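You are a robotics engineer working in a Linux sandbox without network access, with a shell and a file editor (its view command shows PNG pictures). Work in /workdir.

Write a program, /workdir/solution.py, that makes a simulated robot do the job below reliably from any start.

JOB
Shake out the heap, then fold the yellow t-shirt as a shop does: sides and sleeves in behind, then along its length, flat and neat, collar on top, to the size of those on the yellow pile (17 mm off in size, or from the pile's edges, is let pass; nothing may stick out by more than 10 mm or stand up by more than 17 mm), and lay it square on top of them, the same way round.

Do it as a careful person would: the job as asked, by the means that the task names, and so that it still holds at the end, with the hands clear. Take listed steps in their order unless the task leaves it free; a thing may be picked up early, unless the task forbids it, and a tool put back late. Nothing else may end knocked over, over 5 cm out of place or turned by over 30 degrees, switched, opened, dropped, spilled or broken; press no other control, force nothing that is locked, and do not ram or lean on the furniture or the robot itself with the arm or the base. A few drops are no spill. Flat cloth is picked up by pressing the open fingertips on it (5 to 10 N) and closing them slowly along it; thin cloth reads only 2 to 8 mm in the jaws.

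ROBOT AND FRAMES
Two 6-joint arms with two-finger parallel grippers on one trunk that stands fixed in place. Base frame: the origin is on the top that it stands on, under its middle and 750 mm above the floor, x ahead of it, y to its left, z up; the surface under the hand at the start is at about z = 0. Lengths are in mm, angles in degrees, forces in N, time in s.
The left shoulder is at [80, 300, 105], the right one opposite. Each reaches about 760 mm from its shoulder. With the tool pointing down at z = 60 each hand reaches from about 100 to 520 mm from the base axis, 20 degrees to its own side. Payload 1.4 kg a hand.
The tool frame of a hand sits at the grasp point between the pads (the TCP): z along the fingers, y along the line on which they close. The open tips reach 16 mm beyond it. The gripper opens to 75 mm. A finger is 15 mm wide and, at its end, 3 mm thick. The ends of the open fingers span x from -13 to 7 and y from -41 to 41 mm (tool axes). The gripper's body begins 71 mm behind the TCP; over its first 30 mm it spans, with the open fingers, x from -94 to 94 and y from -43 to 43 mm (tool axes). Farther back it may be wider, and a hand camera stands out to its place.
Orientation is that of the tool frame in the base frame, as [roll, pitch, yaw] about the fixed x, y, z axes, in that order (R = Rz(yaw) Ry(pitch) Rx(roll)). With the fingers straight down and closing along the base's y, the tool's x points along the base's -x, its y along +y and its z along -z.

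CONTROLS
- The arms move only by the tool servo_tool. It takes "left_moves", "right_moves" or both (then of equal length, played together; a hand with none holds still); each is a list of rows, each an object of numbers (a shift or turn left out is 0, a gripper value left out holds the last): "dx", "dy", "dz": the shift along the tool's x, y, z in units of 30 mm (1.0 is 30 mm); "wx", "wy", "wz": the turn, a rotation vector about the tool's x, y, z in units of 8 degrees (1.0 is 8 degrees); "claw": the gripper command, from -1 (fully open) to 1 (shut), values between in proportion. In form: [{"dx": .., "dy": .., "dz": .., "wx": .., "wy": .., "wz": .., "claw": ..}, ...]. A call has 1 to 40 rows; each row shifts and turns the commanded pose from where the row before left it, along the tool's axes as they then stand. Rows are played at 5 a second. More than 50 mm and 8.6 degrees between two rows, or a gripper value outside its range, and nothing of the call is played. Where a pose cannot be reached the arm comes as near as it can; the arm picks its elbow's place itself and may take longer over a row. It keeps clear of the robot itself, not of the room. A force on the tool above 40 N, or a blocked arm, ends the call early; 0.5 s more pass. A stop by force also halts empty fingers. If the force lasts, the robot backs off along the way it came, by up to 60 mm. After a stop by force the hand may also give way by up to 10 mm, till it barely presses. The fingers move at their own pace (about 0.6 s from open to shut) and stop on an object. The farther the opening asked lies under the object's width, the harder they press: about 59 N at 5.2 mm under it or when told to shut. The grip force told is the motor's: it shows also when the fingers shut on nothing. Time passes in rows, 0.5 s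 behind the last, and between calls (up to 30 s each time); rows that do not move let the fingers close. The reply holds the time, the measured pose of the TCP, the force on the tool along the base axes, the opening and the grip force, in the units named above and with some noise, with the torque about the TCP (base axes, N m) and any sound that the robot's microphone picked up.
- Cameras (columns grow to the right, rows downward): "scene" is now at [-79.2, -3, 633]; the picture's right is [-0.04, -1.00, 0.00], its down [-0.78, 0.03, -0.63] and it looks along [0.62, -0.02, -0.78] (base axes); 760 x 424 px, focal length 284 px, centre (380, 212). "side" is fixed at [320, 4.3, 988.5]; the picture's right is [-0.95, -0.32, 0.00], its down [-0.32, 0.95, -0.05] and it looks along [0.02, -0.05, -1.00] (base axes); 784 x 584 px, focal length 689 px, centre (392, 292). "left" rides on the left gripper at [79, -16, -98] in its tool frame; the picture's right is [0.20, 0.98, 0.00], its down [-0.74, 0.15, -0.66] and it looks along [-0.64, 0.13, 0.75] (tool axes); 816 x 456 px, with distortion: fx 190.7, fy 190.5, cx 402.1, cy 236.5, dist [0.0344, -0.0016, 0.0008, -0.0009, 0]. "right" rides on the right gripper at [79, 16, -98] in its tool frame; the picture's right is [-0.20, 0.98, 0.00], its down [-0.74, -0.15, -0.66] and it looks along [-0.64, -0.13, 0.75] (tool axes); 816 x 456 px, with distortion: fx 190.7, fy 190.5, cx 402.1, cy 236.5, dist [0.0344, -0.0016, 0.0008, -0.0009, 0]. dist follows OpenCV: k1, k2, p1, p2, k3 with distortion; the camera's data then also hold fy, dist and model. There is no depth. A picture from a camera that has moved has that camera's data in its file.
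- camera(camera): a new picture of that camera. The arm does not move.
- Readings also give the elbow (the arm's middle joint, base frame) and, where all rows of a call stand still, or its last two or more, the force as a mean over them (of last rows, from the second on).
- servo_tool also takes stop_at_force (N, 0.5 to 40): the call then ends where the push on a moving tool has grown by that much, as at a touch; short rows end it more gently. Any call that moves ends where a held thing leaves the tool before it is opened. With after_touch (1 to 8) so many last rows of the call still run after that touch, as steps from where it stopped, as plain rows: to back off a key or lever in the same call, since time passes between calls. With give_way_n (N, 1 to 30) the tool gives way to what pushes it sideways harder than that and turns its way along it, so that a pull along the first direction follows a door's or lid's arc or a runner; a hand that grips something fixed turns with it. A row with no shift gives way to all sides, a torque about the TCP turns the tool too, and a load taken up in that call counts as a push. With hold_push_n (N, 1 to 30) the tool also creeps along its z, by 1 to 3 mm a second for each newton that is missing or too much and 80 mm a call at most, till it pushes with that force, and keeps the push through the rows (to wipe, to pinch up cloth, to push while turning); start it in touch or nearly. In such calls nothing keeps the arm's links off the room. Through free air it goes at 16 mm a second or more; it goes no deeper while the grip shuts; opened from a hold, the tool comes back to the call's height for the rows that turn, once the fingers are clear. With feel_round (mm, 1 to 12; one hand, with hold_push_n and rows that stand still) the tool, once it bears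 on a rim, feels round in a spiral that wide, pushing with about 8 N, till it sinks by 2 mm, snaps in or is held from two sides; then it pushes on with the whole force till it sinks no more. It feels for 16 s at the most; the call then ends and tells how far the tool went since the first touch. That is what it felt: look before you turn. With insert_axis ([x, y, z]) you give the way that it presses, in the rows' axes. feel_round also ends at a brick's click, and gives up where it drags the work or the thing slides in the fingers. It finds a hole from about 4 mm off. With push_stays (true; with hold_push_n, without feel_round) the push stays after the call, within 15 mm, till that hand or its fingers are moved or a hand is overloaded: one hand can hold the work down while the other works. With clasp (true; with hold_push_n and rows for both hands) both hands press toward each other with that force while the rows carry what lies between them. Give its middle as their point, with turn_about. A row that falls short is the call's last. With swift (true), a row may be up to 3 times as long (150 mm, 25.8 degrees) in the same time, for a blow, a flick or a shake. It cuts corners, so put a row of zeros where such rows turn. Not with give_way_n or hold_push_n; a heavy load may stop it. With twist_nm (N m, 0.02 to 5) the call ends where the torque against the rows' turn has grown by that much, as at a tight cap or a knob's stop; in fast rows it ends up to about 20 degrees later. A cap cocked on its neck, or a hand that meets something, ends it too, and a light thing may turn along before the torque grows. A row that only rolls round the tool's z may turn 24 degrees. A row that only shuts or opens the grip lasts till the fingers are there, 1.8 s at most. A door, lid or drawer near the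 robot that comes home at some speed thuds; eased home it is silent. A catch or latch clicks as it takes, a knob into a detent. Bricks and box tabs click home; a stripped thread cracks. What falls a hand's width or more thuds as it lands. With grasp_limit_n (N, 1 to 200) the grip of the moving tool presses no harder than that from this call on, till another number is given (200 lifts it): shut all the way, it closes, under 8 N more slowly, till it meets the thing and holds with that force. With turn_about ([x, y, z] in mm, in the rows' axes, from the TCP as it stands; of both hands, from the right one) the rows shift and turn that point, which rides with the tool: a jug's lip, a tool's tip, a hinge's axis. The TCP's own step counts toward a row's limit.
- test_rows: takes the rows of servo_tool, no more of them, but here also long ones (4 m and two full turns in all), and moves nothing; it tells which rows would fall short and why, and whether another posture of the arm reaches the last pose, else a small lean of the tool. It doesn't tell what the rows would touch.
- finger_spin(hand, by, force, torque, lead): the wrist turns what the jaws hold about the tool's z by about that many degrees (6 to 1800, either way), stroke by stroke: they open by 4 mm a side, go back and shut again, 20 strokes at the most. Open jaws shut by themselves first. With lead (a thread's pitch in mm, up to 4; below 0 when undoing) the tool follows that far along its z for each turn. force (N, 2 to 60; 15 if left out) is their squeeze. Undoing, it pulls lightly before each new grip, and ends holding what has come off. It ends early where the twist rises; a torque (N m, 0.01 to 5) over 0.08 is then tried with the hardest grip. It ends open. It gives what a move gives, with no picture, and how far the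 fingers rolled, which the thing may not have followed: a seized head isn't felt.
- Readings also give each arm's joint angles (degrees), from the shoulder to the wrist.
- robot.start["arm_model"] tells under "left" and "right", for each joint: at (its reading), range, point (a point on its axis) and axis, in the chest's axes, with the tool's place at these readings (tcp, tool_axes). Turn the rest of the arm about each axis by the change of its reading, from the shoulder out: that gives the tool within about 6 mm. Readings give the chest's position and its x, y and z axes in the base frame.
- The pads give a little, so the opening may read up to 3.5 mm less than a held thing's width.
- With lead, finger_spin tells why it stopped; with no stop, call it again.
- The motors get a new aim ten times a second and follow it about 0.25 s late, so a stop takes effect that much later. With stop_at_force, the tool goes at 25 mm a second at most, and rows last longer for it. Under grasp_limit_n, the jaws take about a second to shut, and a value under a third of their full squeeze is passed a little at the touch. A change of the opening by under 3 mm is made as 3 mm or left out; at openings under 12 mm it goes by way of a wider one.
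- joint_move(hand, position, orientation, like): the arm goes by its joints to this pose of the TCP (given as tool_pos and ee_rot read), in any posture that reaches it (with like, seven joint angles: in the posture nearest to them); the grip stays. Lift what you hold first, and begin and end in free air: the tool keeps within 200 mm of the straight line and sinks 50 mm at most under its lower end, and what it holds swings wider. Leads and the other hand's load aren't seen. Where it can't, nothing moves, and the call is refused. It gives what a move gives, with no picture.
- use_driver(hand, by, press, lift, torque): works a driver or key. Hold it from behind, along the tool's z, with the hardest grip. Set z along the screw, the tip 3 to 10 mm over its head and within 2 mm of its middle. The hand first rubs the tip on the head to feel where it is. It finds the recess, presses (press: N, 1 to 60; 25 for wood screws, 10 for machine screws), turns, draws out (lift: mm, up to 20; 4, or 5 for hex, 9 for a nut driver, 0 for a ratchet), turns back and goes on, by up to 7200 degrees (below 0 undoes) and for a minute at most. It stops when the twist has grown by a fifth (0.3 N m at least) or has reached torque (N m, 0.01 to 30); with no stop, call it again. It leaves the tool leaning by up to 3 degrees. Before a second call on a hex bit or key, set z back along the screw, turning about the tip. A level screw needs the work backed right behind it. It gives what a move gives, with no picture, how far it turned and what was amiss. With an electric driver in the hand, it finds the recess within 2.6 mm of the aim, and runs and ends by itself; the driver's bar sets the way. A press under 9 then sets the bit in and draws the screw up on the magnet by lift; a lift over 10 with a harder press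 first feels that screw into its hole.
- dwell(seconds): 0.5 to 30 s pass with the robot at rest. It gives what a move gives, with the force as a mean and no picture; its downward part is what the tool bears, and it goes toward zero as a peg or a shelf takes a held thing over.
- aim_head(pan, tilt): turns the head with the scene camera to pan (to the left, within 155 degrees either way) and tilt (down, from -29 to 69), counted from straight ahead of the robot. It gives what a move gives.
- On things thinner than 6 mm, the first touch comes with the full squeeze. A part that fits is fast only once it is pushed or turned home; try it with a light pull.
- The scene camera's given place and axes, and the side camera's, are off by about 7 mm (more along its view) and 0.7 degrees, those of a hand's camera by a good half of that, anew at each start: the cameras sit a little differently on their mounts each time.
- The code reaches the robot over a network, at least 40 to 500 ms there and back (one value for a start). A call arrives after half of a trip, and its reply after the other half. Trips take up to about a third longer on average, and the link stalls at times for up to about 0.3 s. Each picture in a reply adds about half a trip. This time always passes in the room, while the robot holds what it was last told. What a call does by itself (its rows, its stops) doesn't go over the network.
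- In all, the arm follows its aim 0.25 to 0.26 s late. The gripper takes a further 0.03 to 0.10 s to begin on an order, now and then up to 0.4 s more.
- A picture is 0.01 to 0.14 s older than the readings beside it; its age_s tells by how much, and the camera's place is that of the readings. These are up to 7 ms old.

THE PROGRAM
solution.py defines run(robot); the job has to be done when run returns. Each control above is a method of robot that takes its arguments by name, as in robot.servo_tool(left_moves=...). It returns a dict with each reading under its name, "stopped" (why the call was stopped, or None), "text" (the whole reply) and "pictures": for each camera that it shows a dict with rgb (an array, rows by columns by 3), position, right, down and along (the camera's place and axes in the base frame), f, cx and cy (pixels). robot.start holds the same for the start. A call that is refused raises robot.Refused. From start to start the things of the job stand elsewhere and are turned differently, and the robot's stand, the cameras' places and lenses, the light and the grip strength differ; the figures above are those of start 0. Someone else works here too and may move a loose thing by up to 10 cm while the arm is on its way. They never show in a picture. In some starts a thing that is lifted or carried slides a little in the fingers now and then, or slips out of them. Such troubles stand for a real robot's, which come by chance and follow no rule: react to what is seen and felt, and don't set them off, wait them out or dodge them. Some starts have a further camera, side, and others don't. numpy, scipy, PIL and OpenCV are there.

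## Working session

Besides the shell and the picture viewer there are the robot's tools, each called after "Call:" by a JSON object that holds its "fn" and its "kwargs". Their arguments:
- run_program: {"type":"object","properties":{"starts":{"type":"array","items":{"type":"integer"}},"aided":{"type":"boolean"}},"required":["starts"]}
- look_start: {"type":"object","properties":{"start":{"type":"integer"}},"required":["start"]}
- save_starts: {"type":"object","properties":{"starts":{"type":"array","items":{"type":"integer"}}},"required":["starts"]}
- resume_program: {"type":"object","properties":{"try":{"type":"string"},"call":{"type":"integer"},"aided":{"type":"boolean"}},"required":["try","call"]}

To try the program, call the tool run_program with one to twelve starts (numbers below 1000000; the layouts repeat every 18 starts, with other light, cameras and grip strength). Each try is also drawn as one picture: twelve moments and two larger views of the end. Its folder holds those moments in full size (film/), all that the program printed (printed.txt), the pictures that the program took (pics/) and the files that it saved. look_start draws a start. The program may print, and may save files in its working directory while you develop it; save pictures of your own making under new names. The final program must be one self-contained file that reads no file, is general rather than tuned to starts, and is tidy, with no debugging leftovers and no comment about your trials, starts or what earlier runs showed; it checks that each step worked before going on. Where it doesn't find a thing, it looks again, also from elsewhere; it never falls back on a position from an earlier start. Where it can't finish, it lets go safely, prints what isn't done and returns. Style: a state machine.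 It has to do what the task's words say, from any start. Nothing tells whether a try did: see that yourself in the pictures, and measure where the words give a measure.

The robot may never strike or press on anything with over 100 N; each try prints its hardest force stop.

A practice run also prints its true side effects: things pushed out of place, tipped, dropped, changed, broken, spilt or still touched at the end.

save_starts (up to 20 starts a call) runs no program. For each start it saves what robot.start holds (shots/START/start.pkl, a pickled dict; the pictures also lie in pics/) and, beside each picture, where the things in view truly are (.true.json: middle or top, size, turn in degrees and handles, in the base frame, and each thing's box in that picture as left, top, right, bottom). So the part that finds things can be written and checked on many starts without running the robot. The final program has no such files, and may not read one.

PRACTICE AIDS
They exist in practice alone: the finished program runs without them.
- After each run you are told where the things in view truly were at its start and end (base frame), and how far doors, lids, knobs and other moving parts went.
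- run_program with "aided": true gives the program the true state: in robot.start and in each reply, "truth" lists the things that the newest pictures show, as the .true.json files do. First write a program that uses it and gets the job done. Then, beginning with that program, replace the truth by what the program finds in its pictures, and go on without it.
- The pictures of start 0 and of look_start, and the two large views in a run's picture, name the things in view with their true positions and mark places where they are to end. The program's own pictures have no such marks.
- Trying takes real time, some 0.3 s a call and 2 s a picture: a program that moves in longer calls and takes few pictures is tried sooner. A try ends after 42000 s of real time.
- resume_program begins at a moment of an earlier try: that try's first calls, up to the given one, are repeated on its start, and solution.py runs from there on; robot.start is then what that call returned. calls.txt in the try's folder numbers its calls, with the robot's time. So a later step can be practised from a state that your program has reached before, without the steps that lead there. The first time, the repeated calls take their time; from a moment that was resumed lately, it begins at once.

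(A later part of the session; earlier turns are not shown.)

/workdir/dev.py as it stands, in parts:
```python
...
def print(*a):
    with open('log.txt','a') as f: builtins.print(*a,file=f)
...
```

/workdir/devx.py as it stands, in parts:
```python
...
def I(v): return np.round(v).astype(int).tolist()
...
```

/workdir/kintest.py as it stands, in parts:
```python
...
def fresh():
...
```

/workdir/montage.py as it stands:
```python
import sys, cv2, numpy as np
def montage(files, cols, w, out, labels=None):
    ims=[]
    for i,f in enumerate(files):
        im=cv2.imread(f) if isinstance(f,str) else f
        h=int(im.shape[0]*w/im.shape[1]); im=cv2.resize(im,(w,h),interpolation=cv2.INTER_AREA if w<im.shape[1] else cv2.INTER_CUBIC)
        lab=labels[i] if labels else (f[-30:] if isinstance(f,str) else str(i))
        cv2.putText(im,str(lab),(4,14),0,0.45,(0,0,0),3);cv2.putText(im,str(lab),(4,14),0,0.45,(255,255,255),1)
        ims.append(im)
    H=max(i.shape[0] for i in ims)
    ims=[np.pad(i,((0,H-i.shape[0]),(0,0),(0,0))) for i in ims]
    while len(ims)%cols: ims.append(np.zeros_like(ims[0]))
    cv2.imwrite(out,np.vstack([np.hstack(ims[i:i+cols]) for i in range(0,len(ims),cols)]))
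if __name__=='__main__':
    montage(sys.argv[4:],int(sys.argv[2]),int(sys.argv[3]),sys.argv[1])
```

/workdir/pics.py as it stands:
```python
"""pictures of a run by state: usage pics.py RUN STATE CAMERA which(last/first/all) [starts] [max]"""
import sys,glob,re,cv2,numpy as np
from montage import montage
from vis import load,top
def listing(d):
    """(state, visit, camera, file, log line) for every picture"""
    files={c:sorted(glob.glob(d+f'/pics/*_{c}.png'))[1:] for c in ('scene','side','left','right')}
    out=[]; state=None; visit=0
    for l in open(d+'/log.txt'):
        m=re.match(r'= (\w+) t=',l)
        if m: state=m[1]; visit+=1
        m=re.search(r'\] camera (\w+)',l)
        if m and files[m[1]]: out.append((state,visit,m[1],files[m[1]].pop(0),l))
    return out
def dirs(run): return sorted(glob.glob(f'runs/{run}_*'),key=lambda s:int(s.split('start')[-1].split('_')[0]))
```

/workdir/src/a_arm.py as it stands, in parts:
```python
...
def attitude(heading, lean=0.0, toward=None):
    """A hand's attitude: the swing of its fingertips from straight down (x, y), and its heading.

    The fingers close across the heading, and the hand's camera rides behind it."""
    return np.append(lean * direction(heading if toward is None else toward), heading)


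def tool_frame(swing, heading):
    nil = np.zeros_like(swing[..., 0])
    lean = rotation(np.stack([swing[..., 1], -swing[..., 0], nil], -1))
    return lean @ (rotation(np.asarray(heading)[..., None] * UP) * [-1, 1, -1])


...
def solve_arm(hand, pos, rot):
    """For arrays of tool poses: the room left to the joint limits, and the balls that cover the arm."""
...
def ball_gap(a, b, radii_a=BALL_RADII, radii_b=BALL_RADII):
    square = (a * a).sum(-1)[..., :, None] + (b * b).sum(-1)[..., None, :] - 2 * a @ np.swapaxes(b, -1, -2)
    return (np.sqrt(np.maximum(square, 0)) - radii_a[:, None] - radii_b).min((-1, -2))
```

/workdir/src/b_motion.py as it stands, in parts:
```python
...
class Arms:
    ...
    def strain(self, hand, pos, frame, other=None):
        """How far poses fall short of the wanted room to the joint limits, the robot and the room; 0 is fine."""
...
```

Call:
{"fn": "resume_program", "kwargs": {"try": "012_start26", "call": 39, "aided": true}}

```text
start 26: the program ran to its end; ended at 160 s after 47 calls; force stops 0; side effects: none; picture: runs/030_start26/film.png
truly, at the start (base frame, mm): yellow t-shirt middle [366.0, -66.0, 33.0], its own corners (two of the hem, then the upper outer ends) [[378.0, -44.0, 1.0], [378.0, -96.0, 2.0], [414.0, -143.0, 1.0], [309.0, -27.0, 1.0]], the middle of its top edge [373.0, -91.0, 69.0], 18% lying open; folded yellow t-shirt middle [338.0, -446.0, 35.0], turned 96.0 degrees; folded yellow t-shirt middle [334.0, -445.0, 14.0], turned 95.0 degrees; stock tray middle [337.0, -443.0, 11.0], turned 96.0 degrees
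truly, at the end (base frame, mm): yellow t-shirt middle [431.0, 12.0, 16.0], its own corners (two of the hem, then the upper outer ends) [[544.0, 22.0, 14.0], [520.0, 6.0, 17.0], [412.0, -26.0, 12.0], [419.0, 50.0, 16.0]], the middle of its top edge [556.0, 25.0, 2.0], 25% lying open; folded yellow t-shirt middle [338.0, -446.0, 35.0], turned 96.0 degrees; folded yellow t-shirt middle [334.0, -445.0, 14.0], turned 95.0 degrees; stock tray middle [337.0, -443.0, 11.0], turned 96.0 degrees
```

```bash
cd /workdir && cat > lastpics.py <<'E'
"""montage of the newest resumed run's own pictures: lastpics.py CAMERAS [cols] [width] [last n]"""
import sys,os
from pics import *
d=sorted(glob.glob('runs/*'))[-1] if len(sys.argv)<6 else sys.argv[5]
cams=sys.argv[1].split(','); lines=[l for l in open(d+'/log.txt') if re.search(r'\] camera (\w+)',l)]
fs=[]
for c in cams:
    n=sum(f'camera {c}' in l for l in lines)
    if n: fs+=sorted(glob.glob(d+f'/pics/*_{c}.png'))[-n:]
fs=sorted(fs)[-int(sys.argv[4]) if len(sys.argv)>4 else 0:]
def crop(f):
    im=cv2.imread(f)
    return im[70:560,190:720] if 'side' in f else im[30:360,200:560] if 'scene' in f else im
if os.path.exists('v/a.png'): os.remove('v/a.png')
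montage([crop(f) for f in fs],int(sys.argv[2]) if len(sys.argv)>2 else 4,int(sys.argv[3]) if len(sys.argv)>3 else 440,'v/a.png',[f.split('/')[-1] for f in fs])
E
d=$(ls -d runs/* | tail -1); grep -v 'camera left\|camera right\|aim_head' $d/log.txt | cut -c1-200; python3 lastpics.py scene,side
```

```text
= take_hem t=0 #0
 #2 [1s t=] camera scene  [[440,-130,2],[412,169,15],[173,232,12],[221,-216,1]] n[308,25,6] open 0.65 top 34.0
 #3 [3s t=74.9]    | l14 [423,149,51] e[2,0,3] a[0,0,-85] F[2,0,2] g33.9/0 | r14 [450,-125,51] e[3,0,3] a[0,0,95] F[-2,0,1] g34.2/0
    match left [421, 149] offset [-12, 9]
    match right [446, -125] offset [-6, 4]
 #6 [24s t=78.9]    | l6 [410,158,16] e[1,-1,15] a[0,0,-85] F[0,-1,7] g2.2/56 | r6 [442,-122,18] e[1,-1,17] a[0,0,95] F[-2,-1,5] g1.6/56
 #7 [45s t=82.4]    | l14 [419,141,489] e[-1,-1,-1] a[82,0,-90] F[-1,0,-1] g1.9/57 | r14 [418,-141,488] e[-2,1,-2] a[82,0,90] F[-2,-1,-4] g1.6/56
 #8 [53s t=83.9]    | l4 [421,137,490] e[1,-5,0] a[82,0,-90] F[0,0,0] g1.9/56 | r4 [414,-136,491] e[-6,5,1] a[82,0,90] F[0,-1,-2] g1.6/56
 #10 [58s t=] camera scene  [[426,-139,494],[424,143,488],[462,175,146],[455,-150,130]] n[436,16,60] open 0.15 top 494.0
=   hang area 98k print 6300 at [3, 213] depths [399, 408, 405, 393, 405, 393] half 142
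= spread t=85.2 #10
 #11 [87s t=93.4]    | l35 [330,319,231] e[0,-1,1] a[25,2,4] F[2,0,3] g24.0/0 | r35 [331,-320,231] e[1,0,1] a[30,-2,-4] F[-3,-1,-4] g23.4/0
= check_spread t=93.4 #11
 #12 [88s t=] camera side  [[142,-149,9],[130,159,2],[451,239,8],[475,-221,10]] n[565,25,1] open 0.98 top 24.0
 #14 [89s t=] camera scene  [[142,-149,9],[130,159,2],[451,239,8],[475,-221,10]] n[565,25,1] open 0.98 top 24.0
= fold_hem_corner t=94.8 #14
 #15 [89s t=] camera scene  [[142,-149,9],[130,159,2],[451,239,8],[475,-221,10]] n[565,25,1] open 0.98 top 24.0
 #16 [90s t=97.2]    | l7 [163,153,50] e[3,-2,2] a[0,0,2] F[0,0,2] g29.8/0
    match left [173, 146] offset [-14, 4]
 #18 [99s t=99.7]    | l5 [162,139,20] e[3,-12,18] a[0,0,2] F[0,1,17] g2.2/56
 #19 [114s t=103.0]    | l13 [165,8,29] e[1,-2,2] a[-1,18,2] F[-2,4,-1] g1.9/56
 #20 [121s t=106.2]    | l12 [327,320,230] e[-3,0,0] a[30,2,4] F[-2,-1,-4] g22.1/0
= fold_sleeve t=106.2 #20
 #21 [122s t=] camera scene  [[140,-151,10],[139,21,24],[393,217,8],[474,-219,10]] n[557,32,2] open 0.84 top 31.0
 #22 [123s t=108.2]    | l6 [399,209,49] e[3,0,1] a[0,0,2] F[1,0,1] g30.1/0
    match left [410, 205] offset [-6, 6]
 #24 [136s t=111.0]    | l5 [406,207,17] e[2,-4,16] a[0,0,2] F[-5,0,6] g2.6/56
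 #25 [153s t=114.0]    | l12 [412,-7,35] e[1,-3,5] a[11,8,2] F[-6,6,-2] g2.6/56
 #26 [163s t=117.2]    | l12 [330,318,229] e[0,-2,-1] a[30,2,4] F[3,0,1] g22.4/0
= fold_hem_corner t=117.2 #26
 #27 [164s t=] camera scene  [[140,-151,10],[147,0,22],[409,-20,12],[474,-219,10]] n[557,31,2] open 0.73 top 43.0
 #28 [165s t=119.4]    | r7 [181,-144,51] e[5,0,3] a[0,0,2] F[1,1,2] g29.4/0
    match right [183, -149] offset [-10, 0]
 #30 [195s t=126.6]    | r5 [177,-136,19] e[5,13,18] a[0,0,2] F[0,0,16] g2.2/56
 #31 [218s t=129.9]    | r13 [171,8,30] e[4,2,3] a[1,-18,2] F[-1,-4,0] g1.9/56
 #32 [229s t=133.1]    | r12 [330,-323,232] e[0,-3,2] a[30,-2,-4] F[2,0,2] g22.1/0
= fold_sleeve t=133.1 #32
 #33 [230s t=] camera scene  [[137,19,22],[146,0,10],[406,-23,12],[410,-197,10]] n[550,22,2] open 0.58 top 43.0
 #34 [231s t=135.6]    | r6 [414,-194,53] e[5,1,5] a[0,0,2] F[0,0,2] g31.0/0
    match right [419, -195] offset [-10, 2]
 #36 [248s t=138.1]    | r5 [414,-190,18] e[5,4,17] a[0,0,2] F[1,1,8] g2.2/56
 #37 [272s t=141.6]    | r14 [404,40,33] e[3,-1,3] a[15,-4,2] F[-2,-3,0] g1.9/56
 #38 [280s t=144.8]    | r12 [330,-322,229] e[0,-2,-1] a[30,-2,-4] F[3,0,3] g22.1/0
= fold_length t=144.8 #38
 #39 [281s t=] camera side  [[138,20,22],[146,0,10],[405,-24,11],[404,36,22]] n[550,20,2] open 0.47 top 42.0
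 #40 [282s t=] camera scene  [[138,20,22],[146,0,10],[405,-24,11],[404,36,22]] n[550,20,2] open 0.47 top 42.0
 #41 [283s t=148.4]    | l13 [138,4,51] e[0,0,3] a[0,0,-87] F[0,4,0] g38.4/0
    match left [145, -2] offset [-18, 6]
 #43 [308s t=151.7]    | l5 [137,4,22] e[11,0,21] a[0,0,-87] F[1,0,12] g3.8/56
 #44 [379s t=156.1]    | l18 [506,22,42] e[0,-3,4] a[3,-21,-87] F[-4,3,-1] g3.8/56
 #45 [405s t=160.1]    | l14 [331,318,231] e[1,-2,1] a[30,2,4] F[3,0,3] g25.6/0 | r14 [330,-322,229] e[0,-2,-1] a[30,-2,-4] F[1,0,1] g22.1/0
= check_folded t=160.1 #45
 #46 [406s t=] camera side  [[544,22,14],[520,6,17],[412,-26,12],[419,50,16]] n[556,25,2] open 0.25 top 58.0
 #47 [406s t=] camera scene  [[544,22,14],[520,6,17],[412,-26,12],[419,50,16]] n[556,25,2] open 0.25 top 58.0
= fetch_tray t=160.1 #47
= STOP
= END t=160.1 real 406
```

View /workdir/v/a.png

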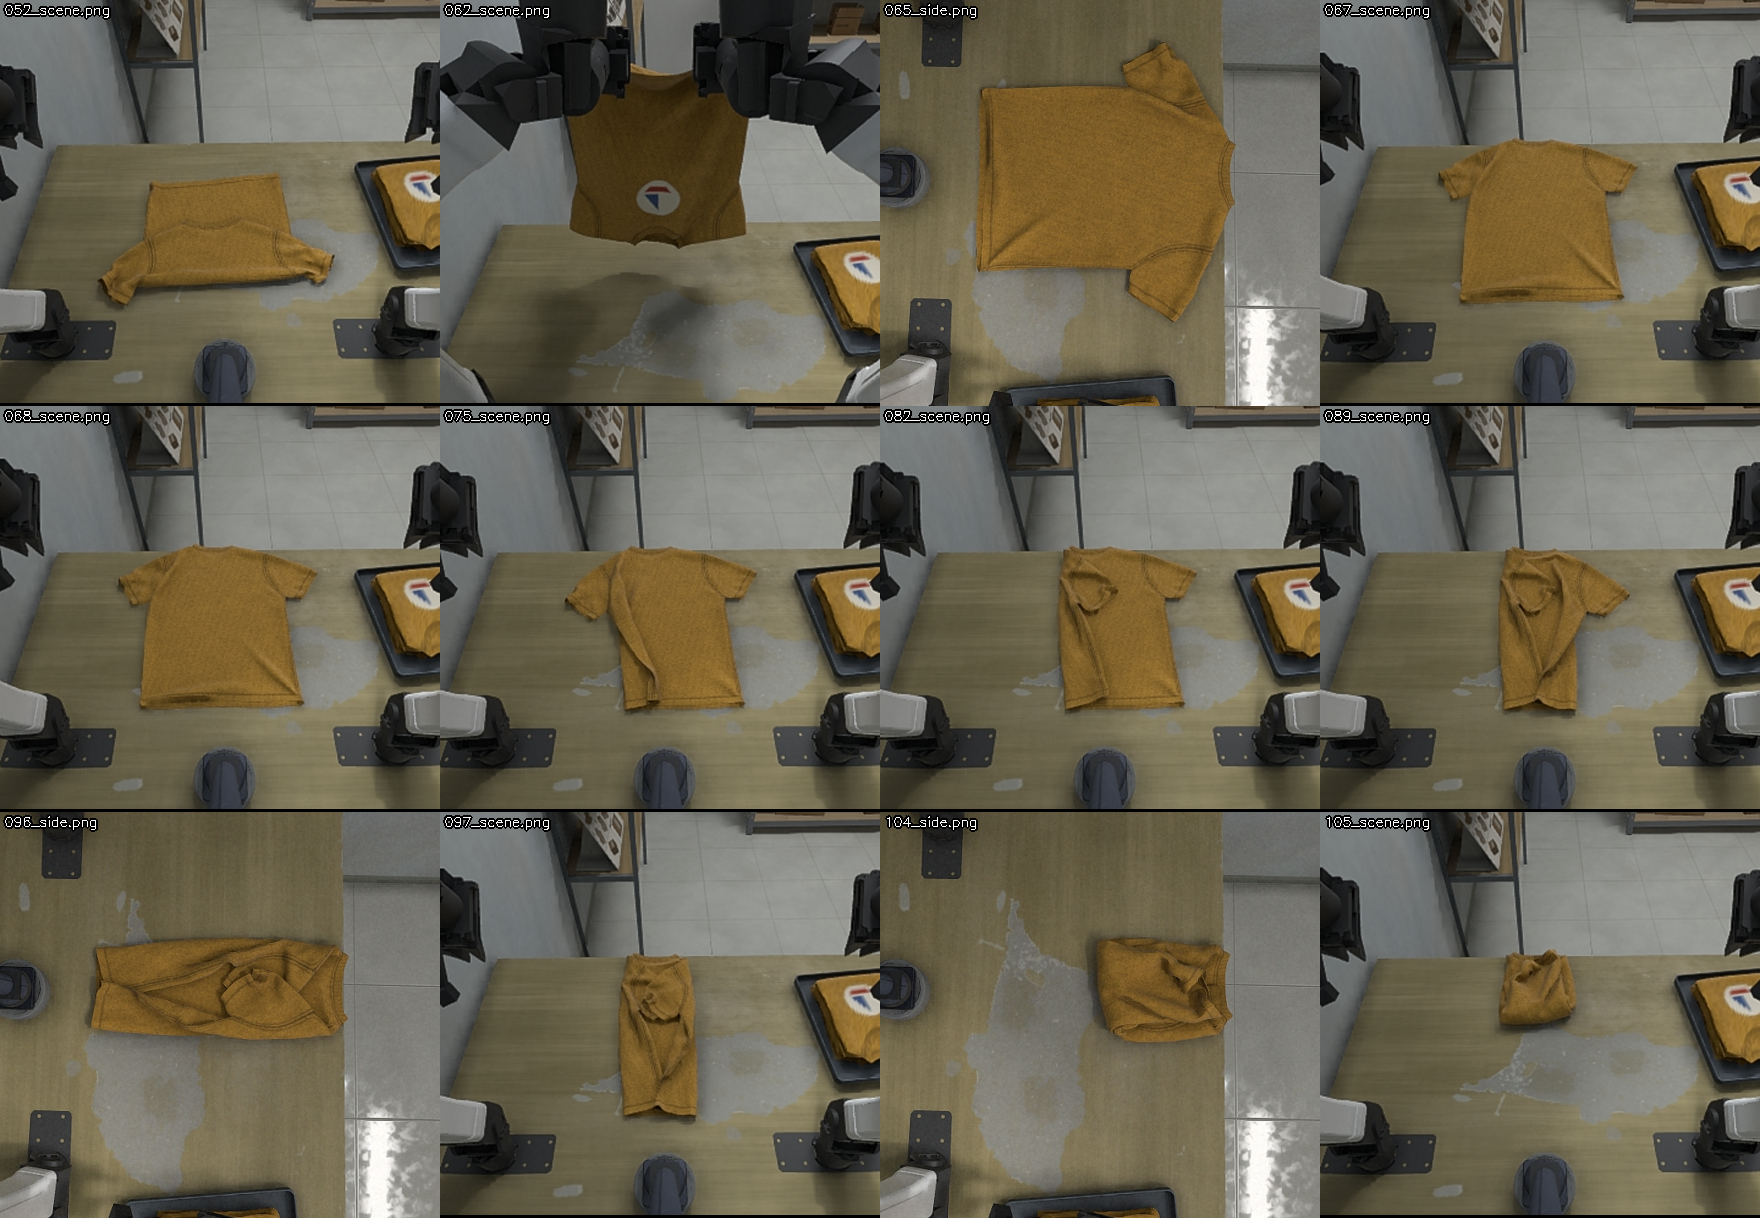

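```bash
cd /workdir && rm -f v/a.png && python3 -c "
from pics import *
d='runs/030_start26/pics/'
ims=[cv2.imread(d+'096_side.png')[190:380,280:640],cv2.imread(d+'104_side.png')[190:380,280:640],cv2.imread(d+'097_scene.png')[130:300,230:552],cv2.imread(sorted(glob.glob(d+'*left.png'))[-1])[:430]]
montage(ims,2,900,'v/a.png')"
```

```text
(no output)
```

View /workdir/v/a.png

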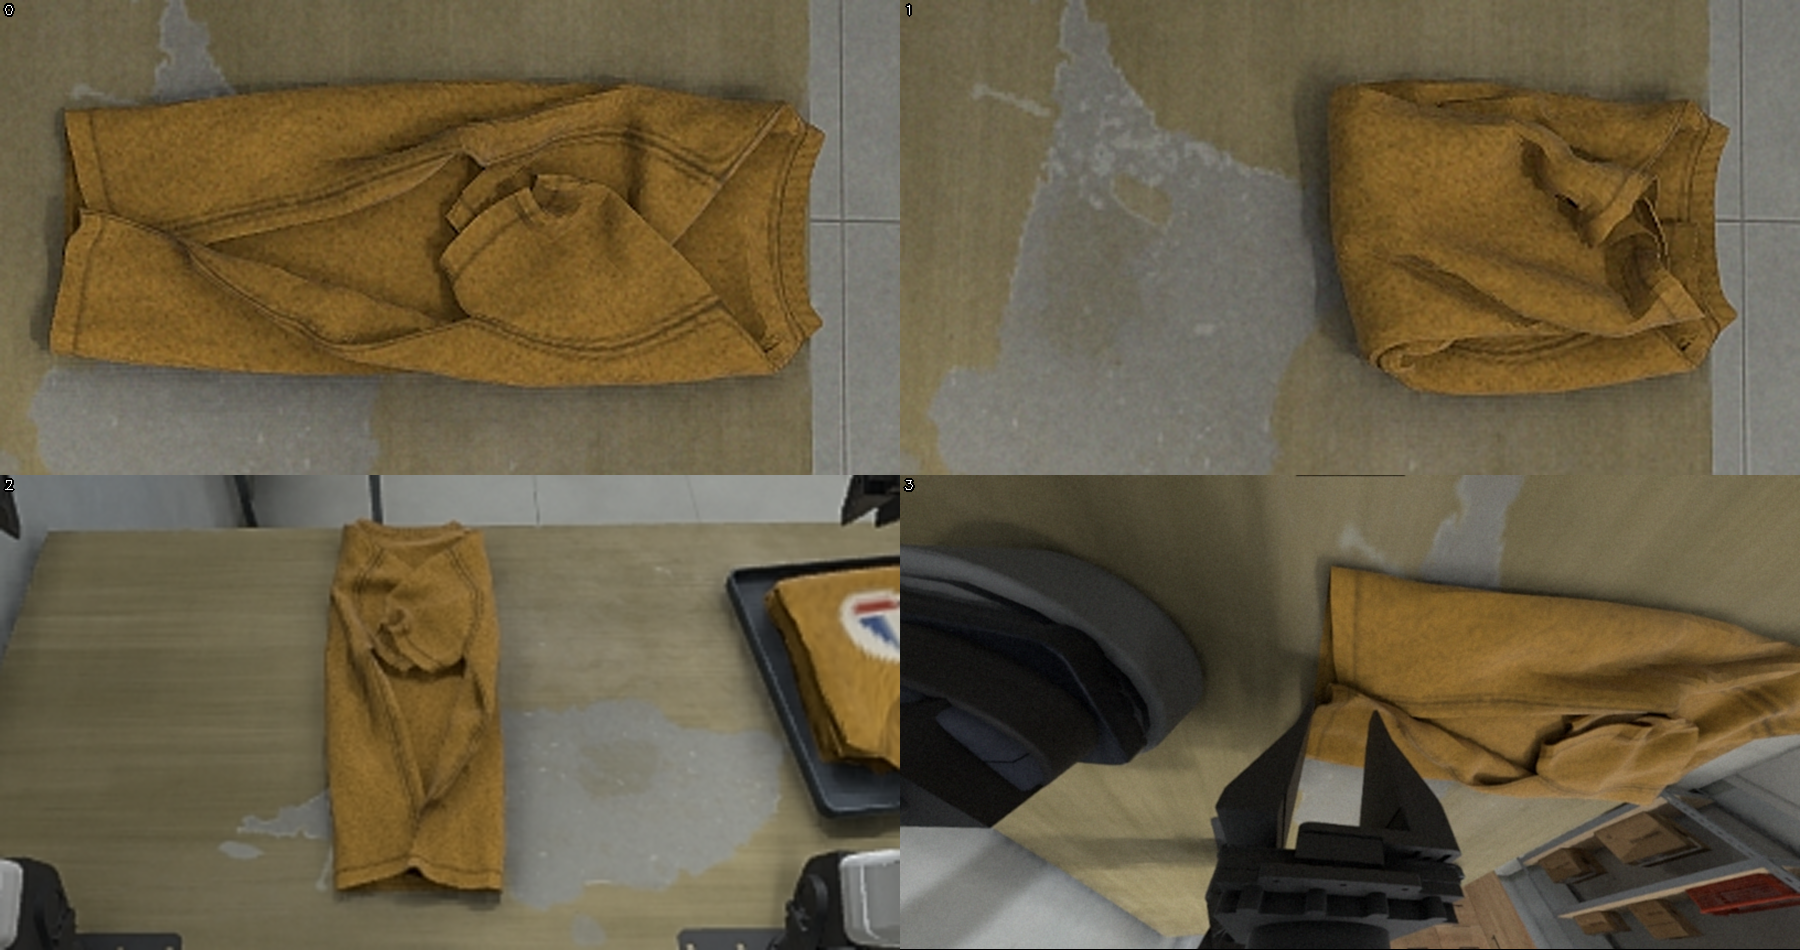

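```bash
cd /workdir && cat > /tmp/t2.py <<'E'
exec(open('/workdir/kintest.py').read())
j=fresh(); a=j.arms
def opts(hand,p,hds,sxs,sys_):
    A=np.array([[sx,sy,h] for h in hds for sx in sxs for sy in sys_],float); fr=tool_frame(A[:,:2],A[:,2])
    st=a.strain(hand,np.array(p,float),fr); ok=st<0.3
    return A[ok],solve_arm(hand,np.array(p,float),fr[ok])[1]
def best(pl,pr,level):
    sy=(0,) if level else (-30,-15,0,15,30,45)
    Al,Bl=opts('left',pl,(-20,0,20),range(-30,41,10),sy); Ar,Br=opts('right',pr,(-20,0,20),range(-30,41,10),sy)
    if not len(Al) or not len(Ar): return f'none {len(Al)} {len(Ar)}'
    g=ball_gap(Bl[:,None],Br); c=np.minimum(g,30)-0.15*np.abs(Al).sum(1)[:,None]-0.15*np.abs(Ar).sum(1)
    i,k=np.unravel_index(c.argmax(),c.shape); return f'gap {g[i,k]:.0f} L{I(Al[i])} R{I(Ar[k])}'
for xr in (150,170,200):
  print('hem hand x',xr)
  for pl,pr,lv in (((440,210,16),(xr,146,16),1),((440,210,50),(xr,146,50),1),((440,150,110),(xr,120,65),0),((440,85,125),(xr,85,70),0),((440,20,100),(xr,50,60),0),((440,-30,30),(xr,35,28),0)):
    print('  ',pl,pr,best(pl,pr,lv))
E
python3 /tmp/t2.py
```

```text
hem hand x 150
   (440, 210, 16) (150, 146, 16) gap 34 L[20, 0, 0] R[0, 0, 0]
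   (440, 210, 50) (150, 146, 50) gap 39 L[20, 0, 0] R[0, 0, -20]
   (440, 150, 110) (150, 120, 65) gap 30 L[10, -15, 0] R[0, 0, 0]
   (440, 85, 125) (150, 85, 70) gap 32 L[10, -15, 0] R[-10, 0, 0]
   (440, 20, 100) (150, 50, 60) gap 30 L[0, -30, 0] R[0, 0, 0]
   (440, -30, 30) (150, 35, 28) gap 29 L[0, -30, 0] R[0, 0, 0]
hem hand x 170
   (440, 210, 16) (170, 146, 16) gap 38 L[10, 0, 0] R[0, 0, -20]
   (440, 210, 50) (170, 146, 50) gap 33 L[20, 0, 0] R[0, 0, -20]
   (440, 150, 110) (170, 120, 65) gap 31 L[10, -15, 0] R[0, 0, 0]
   (440, 85, 125) (170, 85, 70) gap 31 L[10, -15, 0] R[0, 0, 0]
   (440, 20, 100) (170, 50, 60) gap 32 L[20, -15, 0] R[0, 0, 0]
   (440, -30, 30) (170, 35, 28) gap 37 L[10, -30, 0] R[0, 0, 0]
hem hand x 200
   (440, 210, 16) (200, 146, 16) gap 29 L[10, 0, 0] R[0, 0, -20]
   (440, 210, 50) (200, 146, 50) gap 30 L[10, 0, 0] R[10, 0, -20]
   (440, 150, 110) (200, 120, 65) gap 33 L[0, -30, 0] R[0, 0, 0]
   (440, 85, 125) (200, 85, 70) gap 32 L[0, -30, 0] R[0, 0, 0]
   (440, 20, 100) (200, 50, 60) gap 31 L[0, -30, 0] R[0, 0, 0]
   (440, -30, 30) (200, 35, 28) gap 44 L[0, -30, 0] R[0, 15, 0]
```

```bash
cd /workdir && cat > /tmp/t2.py <<'E'
exec(open('/workdir/kintest.py').read())
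j=fresh(); a=j.arms
def sym(p,att):
    sx,sy,hd=att
    p=np.array(p,float); o=solve_arm('right',p*[1,-1,1],tool_frame(np.array([sx,-sy],float),-hd))[1]
    return a.strain('left',p,tool_frame(np.array([sx,sy],float),hd),o)
for x,y in ((115,72),(135,72)):
  print('x',x,y,' cols lean along heading -10..35; rows heading; blocks z=14,55')
  for hd in (-180,-170,-160,-150,-140,-130,-120):
        s=''
        for z in (14,55):
          for l in range(-10,36,5):
            st=sym((x,y,z),attitude(hd,l)); s+=f' {st:4.1f}' if st else '   . '
          s+=' |'
        print(f'{hd:4d}',s)
print('end of the fold: rows heading, cols swing (x,y)')
W=[(sx,sy) for sy in (0,-15,-30) for sx in (0,10,20,30)]; print(W)
for p in ((520,72,38),(330,72,185)):
  for hd in (-90,-60,-45,-30,0):
    print(p,hd,''.join(f' {st:4.1f}' if st else '   . ' for st in (sym(p,(*w,hd)) for w in W)))
E
python3 /tmp/t2.py
```

```text
x 115 72  cols lean along heading -10..35; rows heading; blocks z=14,55
-180   4.4  4.4  4.4  4.4  4.3  4.2  4.1  3.9  3.7  3.4 |  4.4  4.4  4.4  4.4  4.3  4.2  4.1  3.9  3.7  3.4 |
-170   5.3  5.5  5.3  5.0  4.6  4.2  3.8  3.4  2.9  2.4 |  5.3  5.5  5.3  5.0  4.6  4.2  3.8  3.4  2.9  2.4 |
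-160   3.9  4.5  5.0  5.5  4.9  4.2  3.5  2.8  2.1  1.3 |  3.9  4.5  5.0  5.5  4.9  4.2  3.5  2.8  2.1  1.3 |
-150   4.9  4.2  4.2  5.1  5.1  4.2  3.3  2.3  1.3  0.6 |  4.9  4.2  4.2  5.1  5.1  4.2  3.3  2.3  1.3  0.6 |
-140   5.3  5.1  4.1  4.6  5.3  4.2  3.0  1.8  1.2  0.6 |  5.3  5.1  4.1  4.6  5.3  4.2  3.0  1.8  1.2  0.6 |
-130   6.4  5.1  4.7  4.3  5.5  4.1  2.7  1.8  1.1  0.4 |  6.4  5.1  4.7  4.3  5.5  4.1  2.7  1.8  1.1  0.4 |
-120   7.1  5.4  5.0  3.9  5.5  4.1  2.5  1.6  0.9  0.3 |  7.1  5.4  5.0  3.9  5.5  4.1  2.5  1.6  0.9  1.2 |
x 135 72  cols lean along heading -10..35; rows heading; blocks z=14,55
-180   4.4  4.4  4.4  4.3  4.2  4.1  3.9  3.7  3.4  3.1 |  4.4  4.4  4.4  4.3  4.2  4.1  3.9  3.7  3.4  3.1 |
-170   5.3  5.6  5.2  4.9  4.5  4.1  3.6  3.2  2.6  2.1 |  5.3  5.6  5.2  4.9  4.5  4.1  3.6  3.2  2.6  2.1 |
-160   3.9  4.5  5.1  5.4  4.8  4.1  3.4  2.6  1.9  1.1 |  3.9  4.5  5.1  5.4  4.8  4.1  3.4  2.6  1.9  1.1 |
-150   4.9  4.2  4.3  5.2  5.0  4.1  3.1  2.1  1.1  0.6 |  4.9  4.2  4.3  5.2  5.0  4.1  3.1  2.1  1.1  0.6 |
-140   5.2  5.0  4.0  4.7  5.2  4.0  2.8  1.7  1.2  0.6 |  5.2  5.0  4.0  4.7  5.2  4.0  2.8  1.7  1.2  0.6 |
-130   6.4  4.9  4.5  4.3  5.4  4.0  2.5  1.8  1.1  0.4 |  6.4  4.9  4.5  4.3  5.4  4.0  2.5  1.8  1.1  0.4 |
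-120   7.1  5.4  4.8  4.0  5.5  3.9  2.3  1.6  0.9  0.1 |  7.1  5.4  4.8  4.0  5.5  3.9  2.3  1.6  0.9  0.4 |
end of the fold: rows heading, cols swing (x,y)
[(0, 0), (10, 0), (20, 0), (30, 0), (0, -15), (10, -15), (20, -15), (30, -15), (0, -30), (10, -30), (20, -30), (30, -30)]
(520, 72, 38) -90   5.2  5.0  5.0  5.0  1.7  1.9  2.0  2.2   .    .    .   0.1
(520, 72, 38) -60   5.1  5.2  5.3  5.3  2.2  1.4  1.4  1.3  0.5  0.6  0.6  0.7
(520, 72, 38) -45   4.3  4.3  4.4  4.4  2.5  1.8  1.8  1.8  0.8  0.2  0.1  0.1
(520, 72, 38) -30   4.5  3.2  3.3  3.2  2.7  1.8  1.7  1.6  1.0   .    .    . 
(520, 72, 38) 0   4.2  1.7  0.5  0.5  2.5   .    .    .   0.9   .    .    . 
(330, 72, 185) -90   4.1  3.5  3.4  3.4  1.9  2.0  2.2  2.3   .    .    .   0.1
(330, 72, 185) -60   4.7  4.5  4.3  4.2  1.4  1.4  1.4  1.3  0.5  0.6  0.6  0.7
(330, 72, 185) -45   5.5  5.4  5.2  5.1  1.7  1.8  1.8  1.8  0.3  0.2  0.1  0.1
(330, 72, 185) -30   4.3  4.6  4.7  4.8  1.9  1.8  1.7  1.6   .    .    .    . 
(330, 72, 185) 0   2.4  1.8  2.0  2.1  0.4   .    .    .    .    .    .    . 
```

```bash
cd /workdir && ls -la . src && wc -l src/*.py && cat src/a_arm.py
```

```text
.:
total 124
drwxr-xr-x 10 agent agent 4096 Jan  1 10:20 .
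drwxr-xr-x 22 root  root  4096 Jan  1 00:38 ..
drwxr-xr-x  2 agent agent 4096 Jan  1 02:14 __pycache__
-rw-r--r--  1 agent agent 4784 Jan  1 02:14 dev.py
-rw-r--r--  1 agent agent 4164 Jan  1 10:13 devx.py
-rw-r--r--  1 agent agent 2412 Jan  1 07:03 dry.py
-rw-r--r--  1 agent agent 1408 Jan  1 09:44 dryx.py
-rw-r--r--  1 agent agent 1669 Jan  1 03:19 fake.py
-rw-r--r--  1 agent agent 1906 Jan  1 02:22 fitballs.py
-rw-r--r--  1 agent agent 1511 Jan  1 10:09 hangs.py
-rw-r--r--  1 agent agent 1931 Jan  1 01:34 kin.py
-rw-r--r--  1 agent agent 1878 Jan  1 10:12 kintest.py
-rw-r--r--  1 agent agent  429 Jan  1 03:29 last.py
-rw-r--r--  1 agent agent  828 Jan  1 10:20 lastpics.py
-rw-r--r--  1 agent agent  867 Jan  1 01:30 montage.py
drwxr-xr-x  2 agent agent 4096 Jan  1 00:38 pics
-rw-r--r--  1 agent agent  757 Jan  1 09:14 pics.py
-rw-r--r--  1 agent agent  883 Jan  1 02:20 probe.py
drwxr-xr-x 77 agent agent 4096 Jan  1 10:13 runs
drwxr-xr-x 58 agent agent 4096 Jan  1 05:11 shots
-rw-r--r--  1 agent agent  489 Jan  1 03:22 show.py
drwxr-xr-x  2 agent agent 4096 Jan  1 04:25 slots
-rw-r--r--  1 agent agent  170 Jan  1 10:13 solution.py
drwxr-xr-x  2 agent agent 4096 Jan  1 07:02 src
drwxr-xr-x  3 agent agent 4096 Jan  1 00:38 start0
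-rw-r--r--  1 agent agent 1436 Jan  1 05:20 stereo.py
-rw-r--r--  1 agent agent  599 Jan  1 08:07 sumlog.py
drwxr-xr-x  2 agent agent 4096 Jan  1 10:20 v
-rw-r--r--  1 agent agent 1301 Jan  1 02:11 vis.py

src:
total 76
drwxr-xr-x  2 agent agent  4096 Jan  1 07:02 .
drwxr-xr-x 10 agent agent  4096 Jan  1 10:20 ..
-rw-r--r--  1 agent agent  6022 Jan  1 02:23 a_arm.py
-rw-r--r--  1 agent agent 13235 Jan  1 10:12 b_motion.py
-rw-r--r--  1 agent agent 11860 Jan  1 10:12 c_vision.py
-rw-r--r--  1 agent agent 12243 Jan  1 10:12 d_skills.py
-rw-r--r--  1 agent agent 16754 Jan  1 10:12 e_job.py
  136 src/a_arm.py
  247 src/b_motion.py
  235 src/c_vision.py
  238 src/d_skills.py
  352 src/e_job.py
 1208 total
"""Shakes out a heaped t-shirt, folds it as a shop does and lays it on the pile of folded ones."""
import cv2
import numpy as np
from scipy import ndimage, optimize
from scipy.spatial.transform import Rotation

# ------------------------------------------------------------------ geometry

UP = np.array([0.0, 0.0, 1.0])


def unit(v):
    v = np.asarray(v, float)
    return v / np.maximum(np.linalg.norm(v, axis=-1, keepdims=True), 1e-9)


def direction(degrees):
    return np.array([np.cos(np.radians(degrees)), np.sin(np.radians(degrees))])


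def bearing(v):
    return float(np.degrees(np.arctan2(v[1], v[0])))


def wrap(degrees):
    return (degrees + 180.0) % 360.0 - 180.0


def at(xy, z):
    return np.array([xy[0], xy[1], z], float)


def turn2(degrees):
    c, s = direction(degrees)
    return np.array([[c, -s], [s, c]])


def rotation(vectors):
    """Rotation matrices for an array of rotation vectors in degrees."""
    vectors = np.asarray(vectors, float)
    return Rotation.from_rotvec(vectors.reshape(-1, 3), degrees=True).as_matrix().reshape(vectors.shape + (3,))


def rotation_vector(matrices):
    return Rotation.from_matrix(matrices).as_rotvec(degrees=True)


def attitude(heading, lean=0.0, toward=None):
    """A hand's attitude: the swing of its fingertips from straight down (x, y), and its heading.

    The fingers close across the heading, and the hand's camera rides behind it."""
    return np.append(lean * direction(heading if toward is None else toward), heading)


def tool_frame(swing, heading):
    nil = np.zeros_like(swing[..., 0])
    lean = rotation(np.stack([swing[..., 1], -swing[..., 0], nil], -1))
    return lean @ (rotation(np.asarray(heading)[..., None] * UP) * [-1, 1, -1])


def attitude_of(frame):
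    z = frame[:, 2]
    swing = unit(z[:2]) * np.degrees(np.arccos(np.clip(-z[2], -1, 1)))
    return np.append(swing, bearing(-tool_frame(swing, 0.0).T[0] @ frame[:, :2] * [-1, -1]))


# ------------------------------------------------------------------ the arms

HANDS = ("left", "right")
SIDE = {"left": 1.0, "right": -1.0}
OTHER = {"left": "right", "right": "left"}
UPPER_ARM, FOREARM, FOREARM_BEND, WRIST, HAND, HAND_OFFSET = 264.0, 252.2, 13.8, 74.0, 166.3, 44.0
JOINT_RANGE = np.array([[-148, 148], [-88, 118], [2, 175], [-88, 88], [-88, 88], [-118, 118]], float)
TIP = 16.0
# Balls (x, y, z, radius) that cover the gripper and its camera, in the left tool's frame.
HAND_BALLS = np.array([[-4, 0, 8, 10], [-8, 53, -36, 11], [-12, -52, -28, 14], [-82, 46, -57, 11],
                       [-85, -51, -60, 12], [-45, 0, -140, 30], [90, -20, -103, 10], [29, -10, -120, 8]], float)
# Radii of the balls on the wrist, its motor, the forearm's end, the forearm, the elbow and the upper arm.
ARM_RADII = np.array([41, 41, 56, 30, 46, 62, 43, 43], float)
BALL_RADII = np.concatenate([HAND_BALLS[:, 3], ARM_RADII])


def shoulder(hand):
    return np.array([60.0, 300.0 * SIDE[hand], 105.0])


def solve_arm(hand, pos, rot):
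    """For arrays of tool poses: the room left to the joint limits, and the balls that cover the arm."""
    x, z = rot[..., 0], rot[..., 2]
    base = shoulder(hand)
    wrist = pos - HAND * z - HAND_OFFSET * x
    w = wrist - base
    out = unit(w * [1, 1, 0])
    across = np.stack([-out[..., 1], out[..., 0], out[..., 2]], -1)
    pitch = np.arctan2((z * out).sum(-1), z[..., 2])
    pitch = np.where(pitch < -np.pi / 2, pitch + 2 * np.pi, pitch)
    sin, cos = np.sin(pitch)[..., None], np.cos(pitch)[..., None]
    r = (w * out).sum(-1) - 20.0 - WRIST * sin[..., 0]
    h = w[..., 2] - WRIST * cos[..., 0]
    span = np.hypot(r, h)
    bend = np.arccos(np.clip((span ** 2 - UPPER_ARM ** 2 - FOREARM ** 2) / (2 * UPPER_ARM * FOREARM), -1, 1))
    lift = np.arctan2(r, h) - np.arctan2(FOREARM * np.sin(bend), UPPER_ARM + FOREARM * np.cos(bend))
    unrolled = cos * out - sin * UP
    roll = np.arctan2((np.cross(unrolled, x) * z).sum(-1), (unrolled * x).sum(-1))
    joints = np.degrees(np.stack([np.arctan2(out[..., 1], out[..., 0]), lift, bend, pitch - lift - bend,
                                  np.arcsin(np.clip((z * across).sum(-1), -1, 1)), roll], -1))
    joints += [0, 0, FOREARM_BEND, -FOREARM_BEND, 0, 0]
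    slack = np.minimum(joints - JOINT_RANGE[:, 0], JOINT_RANGE[:, 1] - joints).min(-1)
    slack = np.minimum(slack, (UPPER_ARM + FOREARM - span) / 2)
    root = base + 20.0 * out
    elbow = root + UPPER_ARM * (np.sin(lift)[..., None] * out + np.cos(lift)[..., None] * UP)
    knuckle = wrist - WRIST * (sin * out + cos * UP)
    local = HAND_BALLS[:, :3] * [1, SIDE[hand], 1]
    on_hand = pos[..., None, :] + local @ np.swapaxes(rot, -1, -2)
    on_arm = np.stack([wrist, wrist - 62 * unrolled, knuckle, (2 * knuckle + elbow) / 3, (knuckle + 2 * elbow) / 3,
                       elbow, (2 * elbow + root) / 3, (elbow + 2 * root) / 3], -2)
    return slack, np.concatenate([on_hand, on_arm], -2)


def body_gap(hand, balls):
    """Distance of an arm from the head's post, the arms' bases and plates, and its own upper arm."""
    n = len(HAND_BALLS)
    x, y, z = balls[..., 0], balls[..., 1], balls[..., 2]
    post = np.minimum(np.hypot(x + 0.3 * z, y) - 34, np.sqrt(x * x + y * y + np.maximum(z - 71, 0) ** 2) - 48)
    ahead, above = (x - 60) ** 2, np.maximum(z - 95, 0) ** 2
    plates = np.sqrt(ahead + np.maximum(abs(abs(y) - 300) - 87, 0) ** 2 + z * z) - 68
    other = np.sqrt(ahead + (y + 300 * SIDE[hand]) ** 2 + above) - 73
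    own = np.sqrt(ahead + (y - 300 * SIDE[hand]) ** 2 + above) - 73
    gap = (np.minimum(post, other) - BALL_RADII).min(-1)
    gap = np.minimum(gap, (np.minimum(own, plates) - BALL_RADII)[..., :n + 3].min(-1))
    return np.minimum(gap, ball_gap(balls[..., :n, :], balls[..., -3:, :], BALL_RADII[:n], BALL_RADII[-3:]))


def ball_gap(a, b, radii_a=BALL_RADII, radii_b=BALL_RADII):
    square = (a * a).sum(-1)[..., :, None] + (b * b).sum(-1)[..., None, :] - 2 * a @ np.swapaxes(b, -1, -2)
    return (np.sqrt(np.maximum(square, 0)) - radii_a[:, None] - radii_b).min((-1, -2))
```

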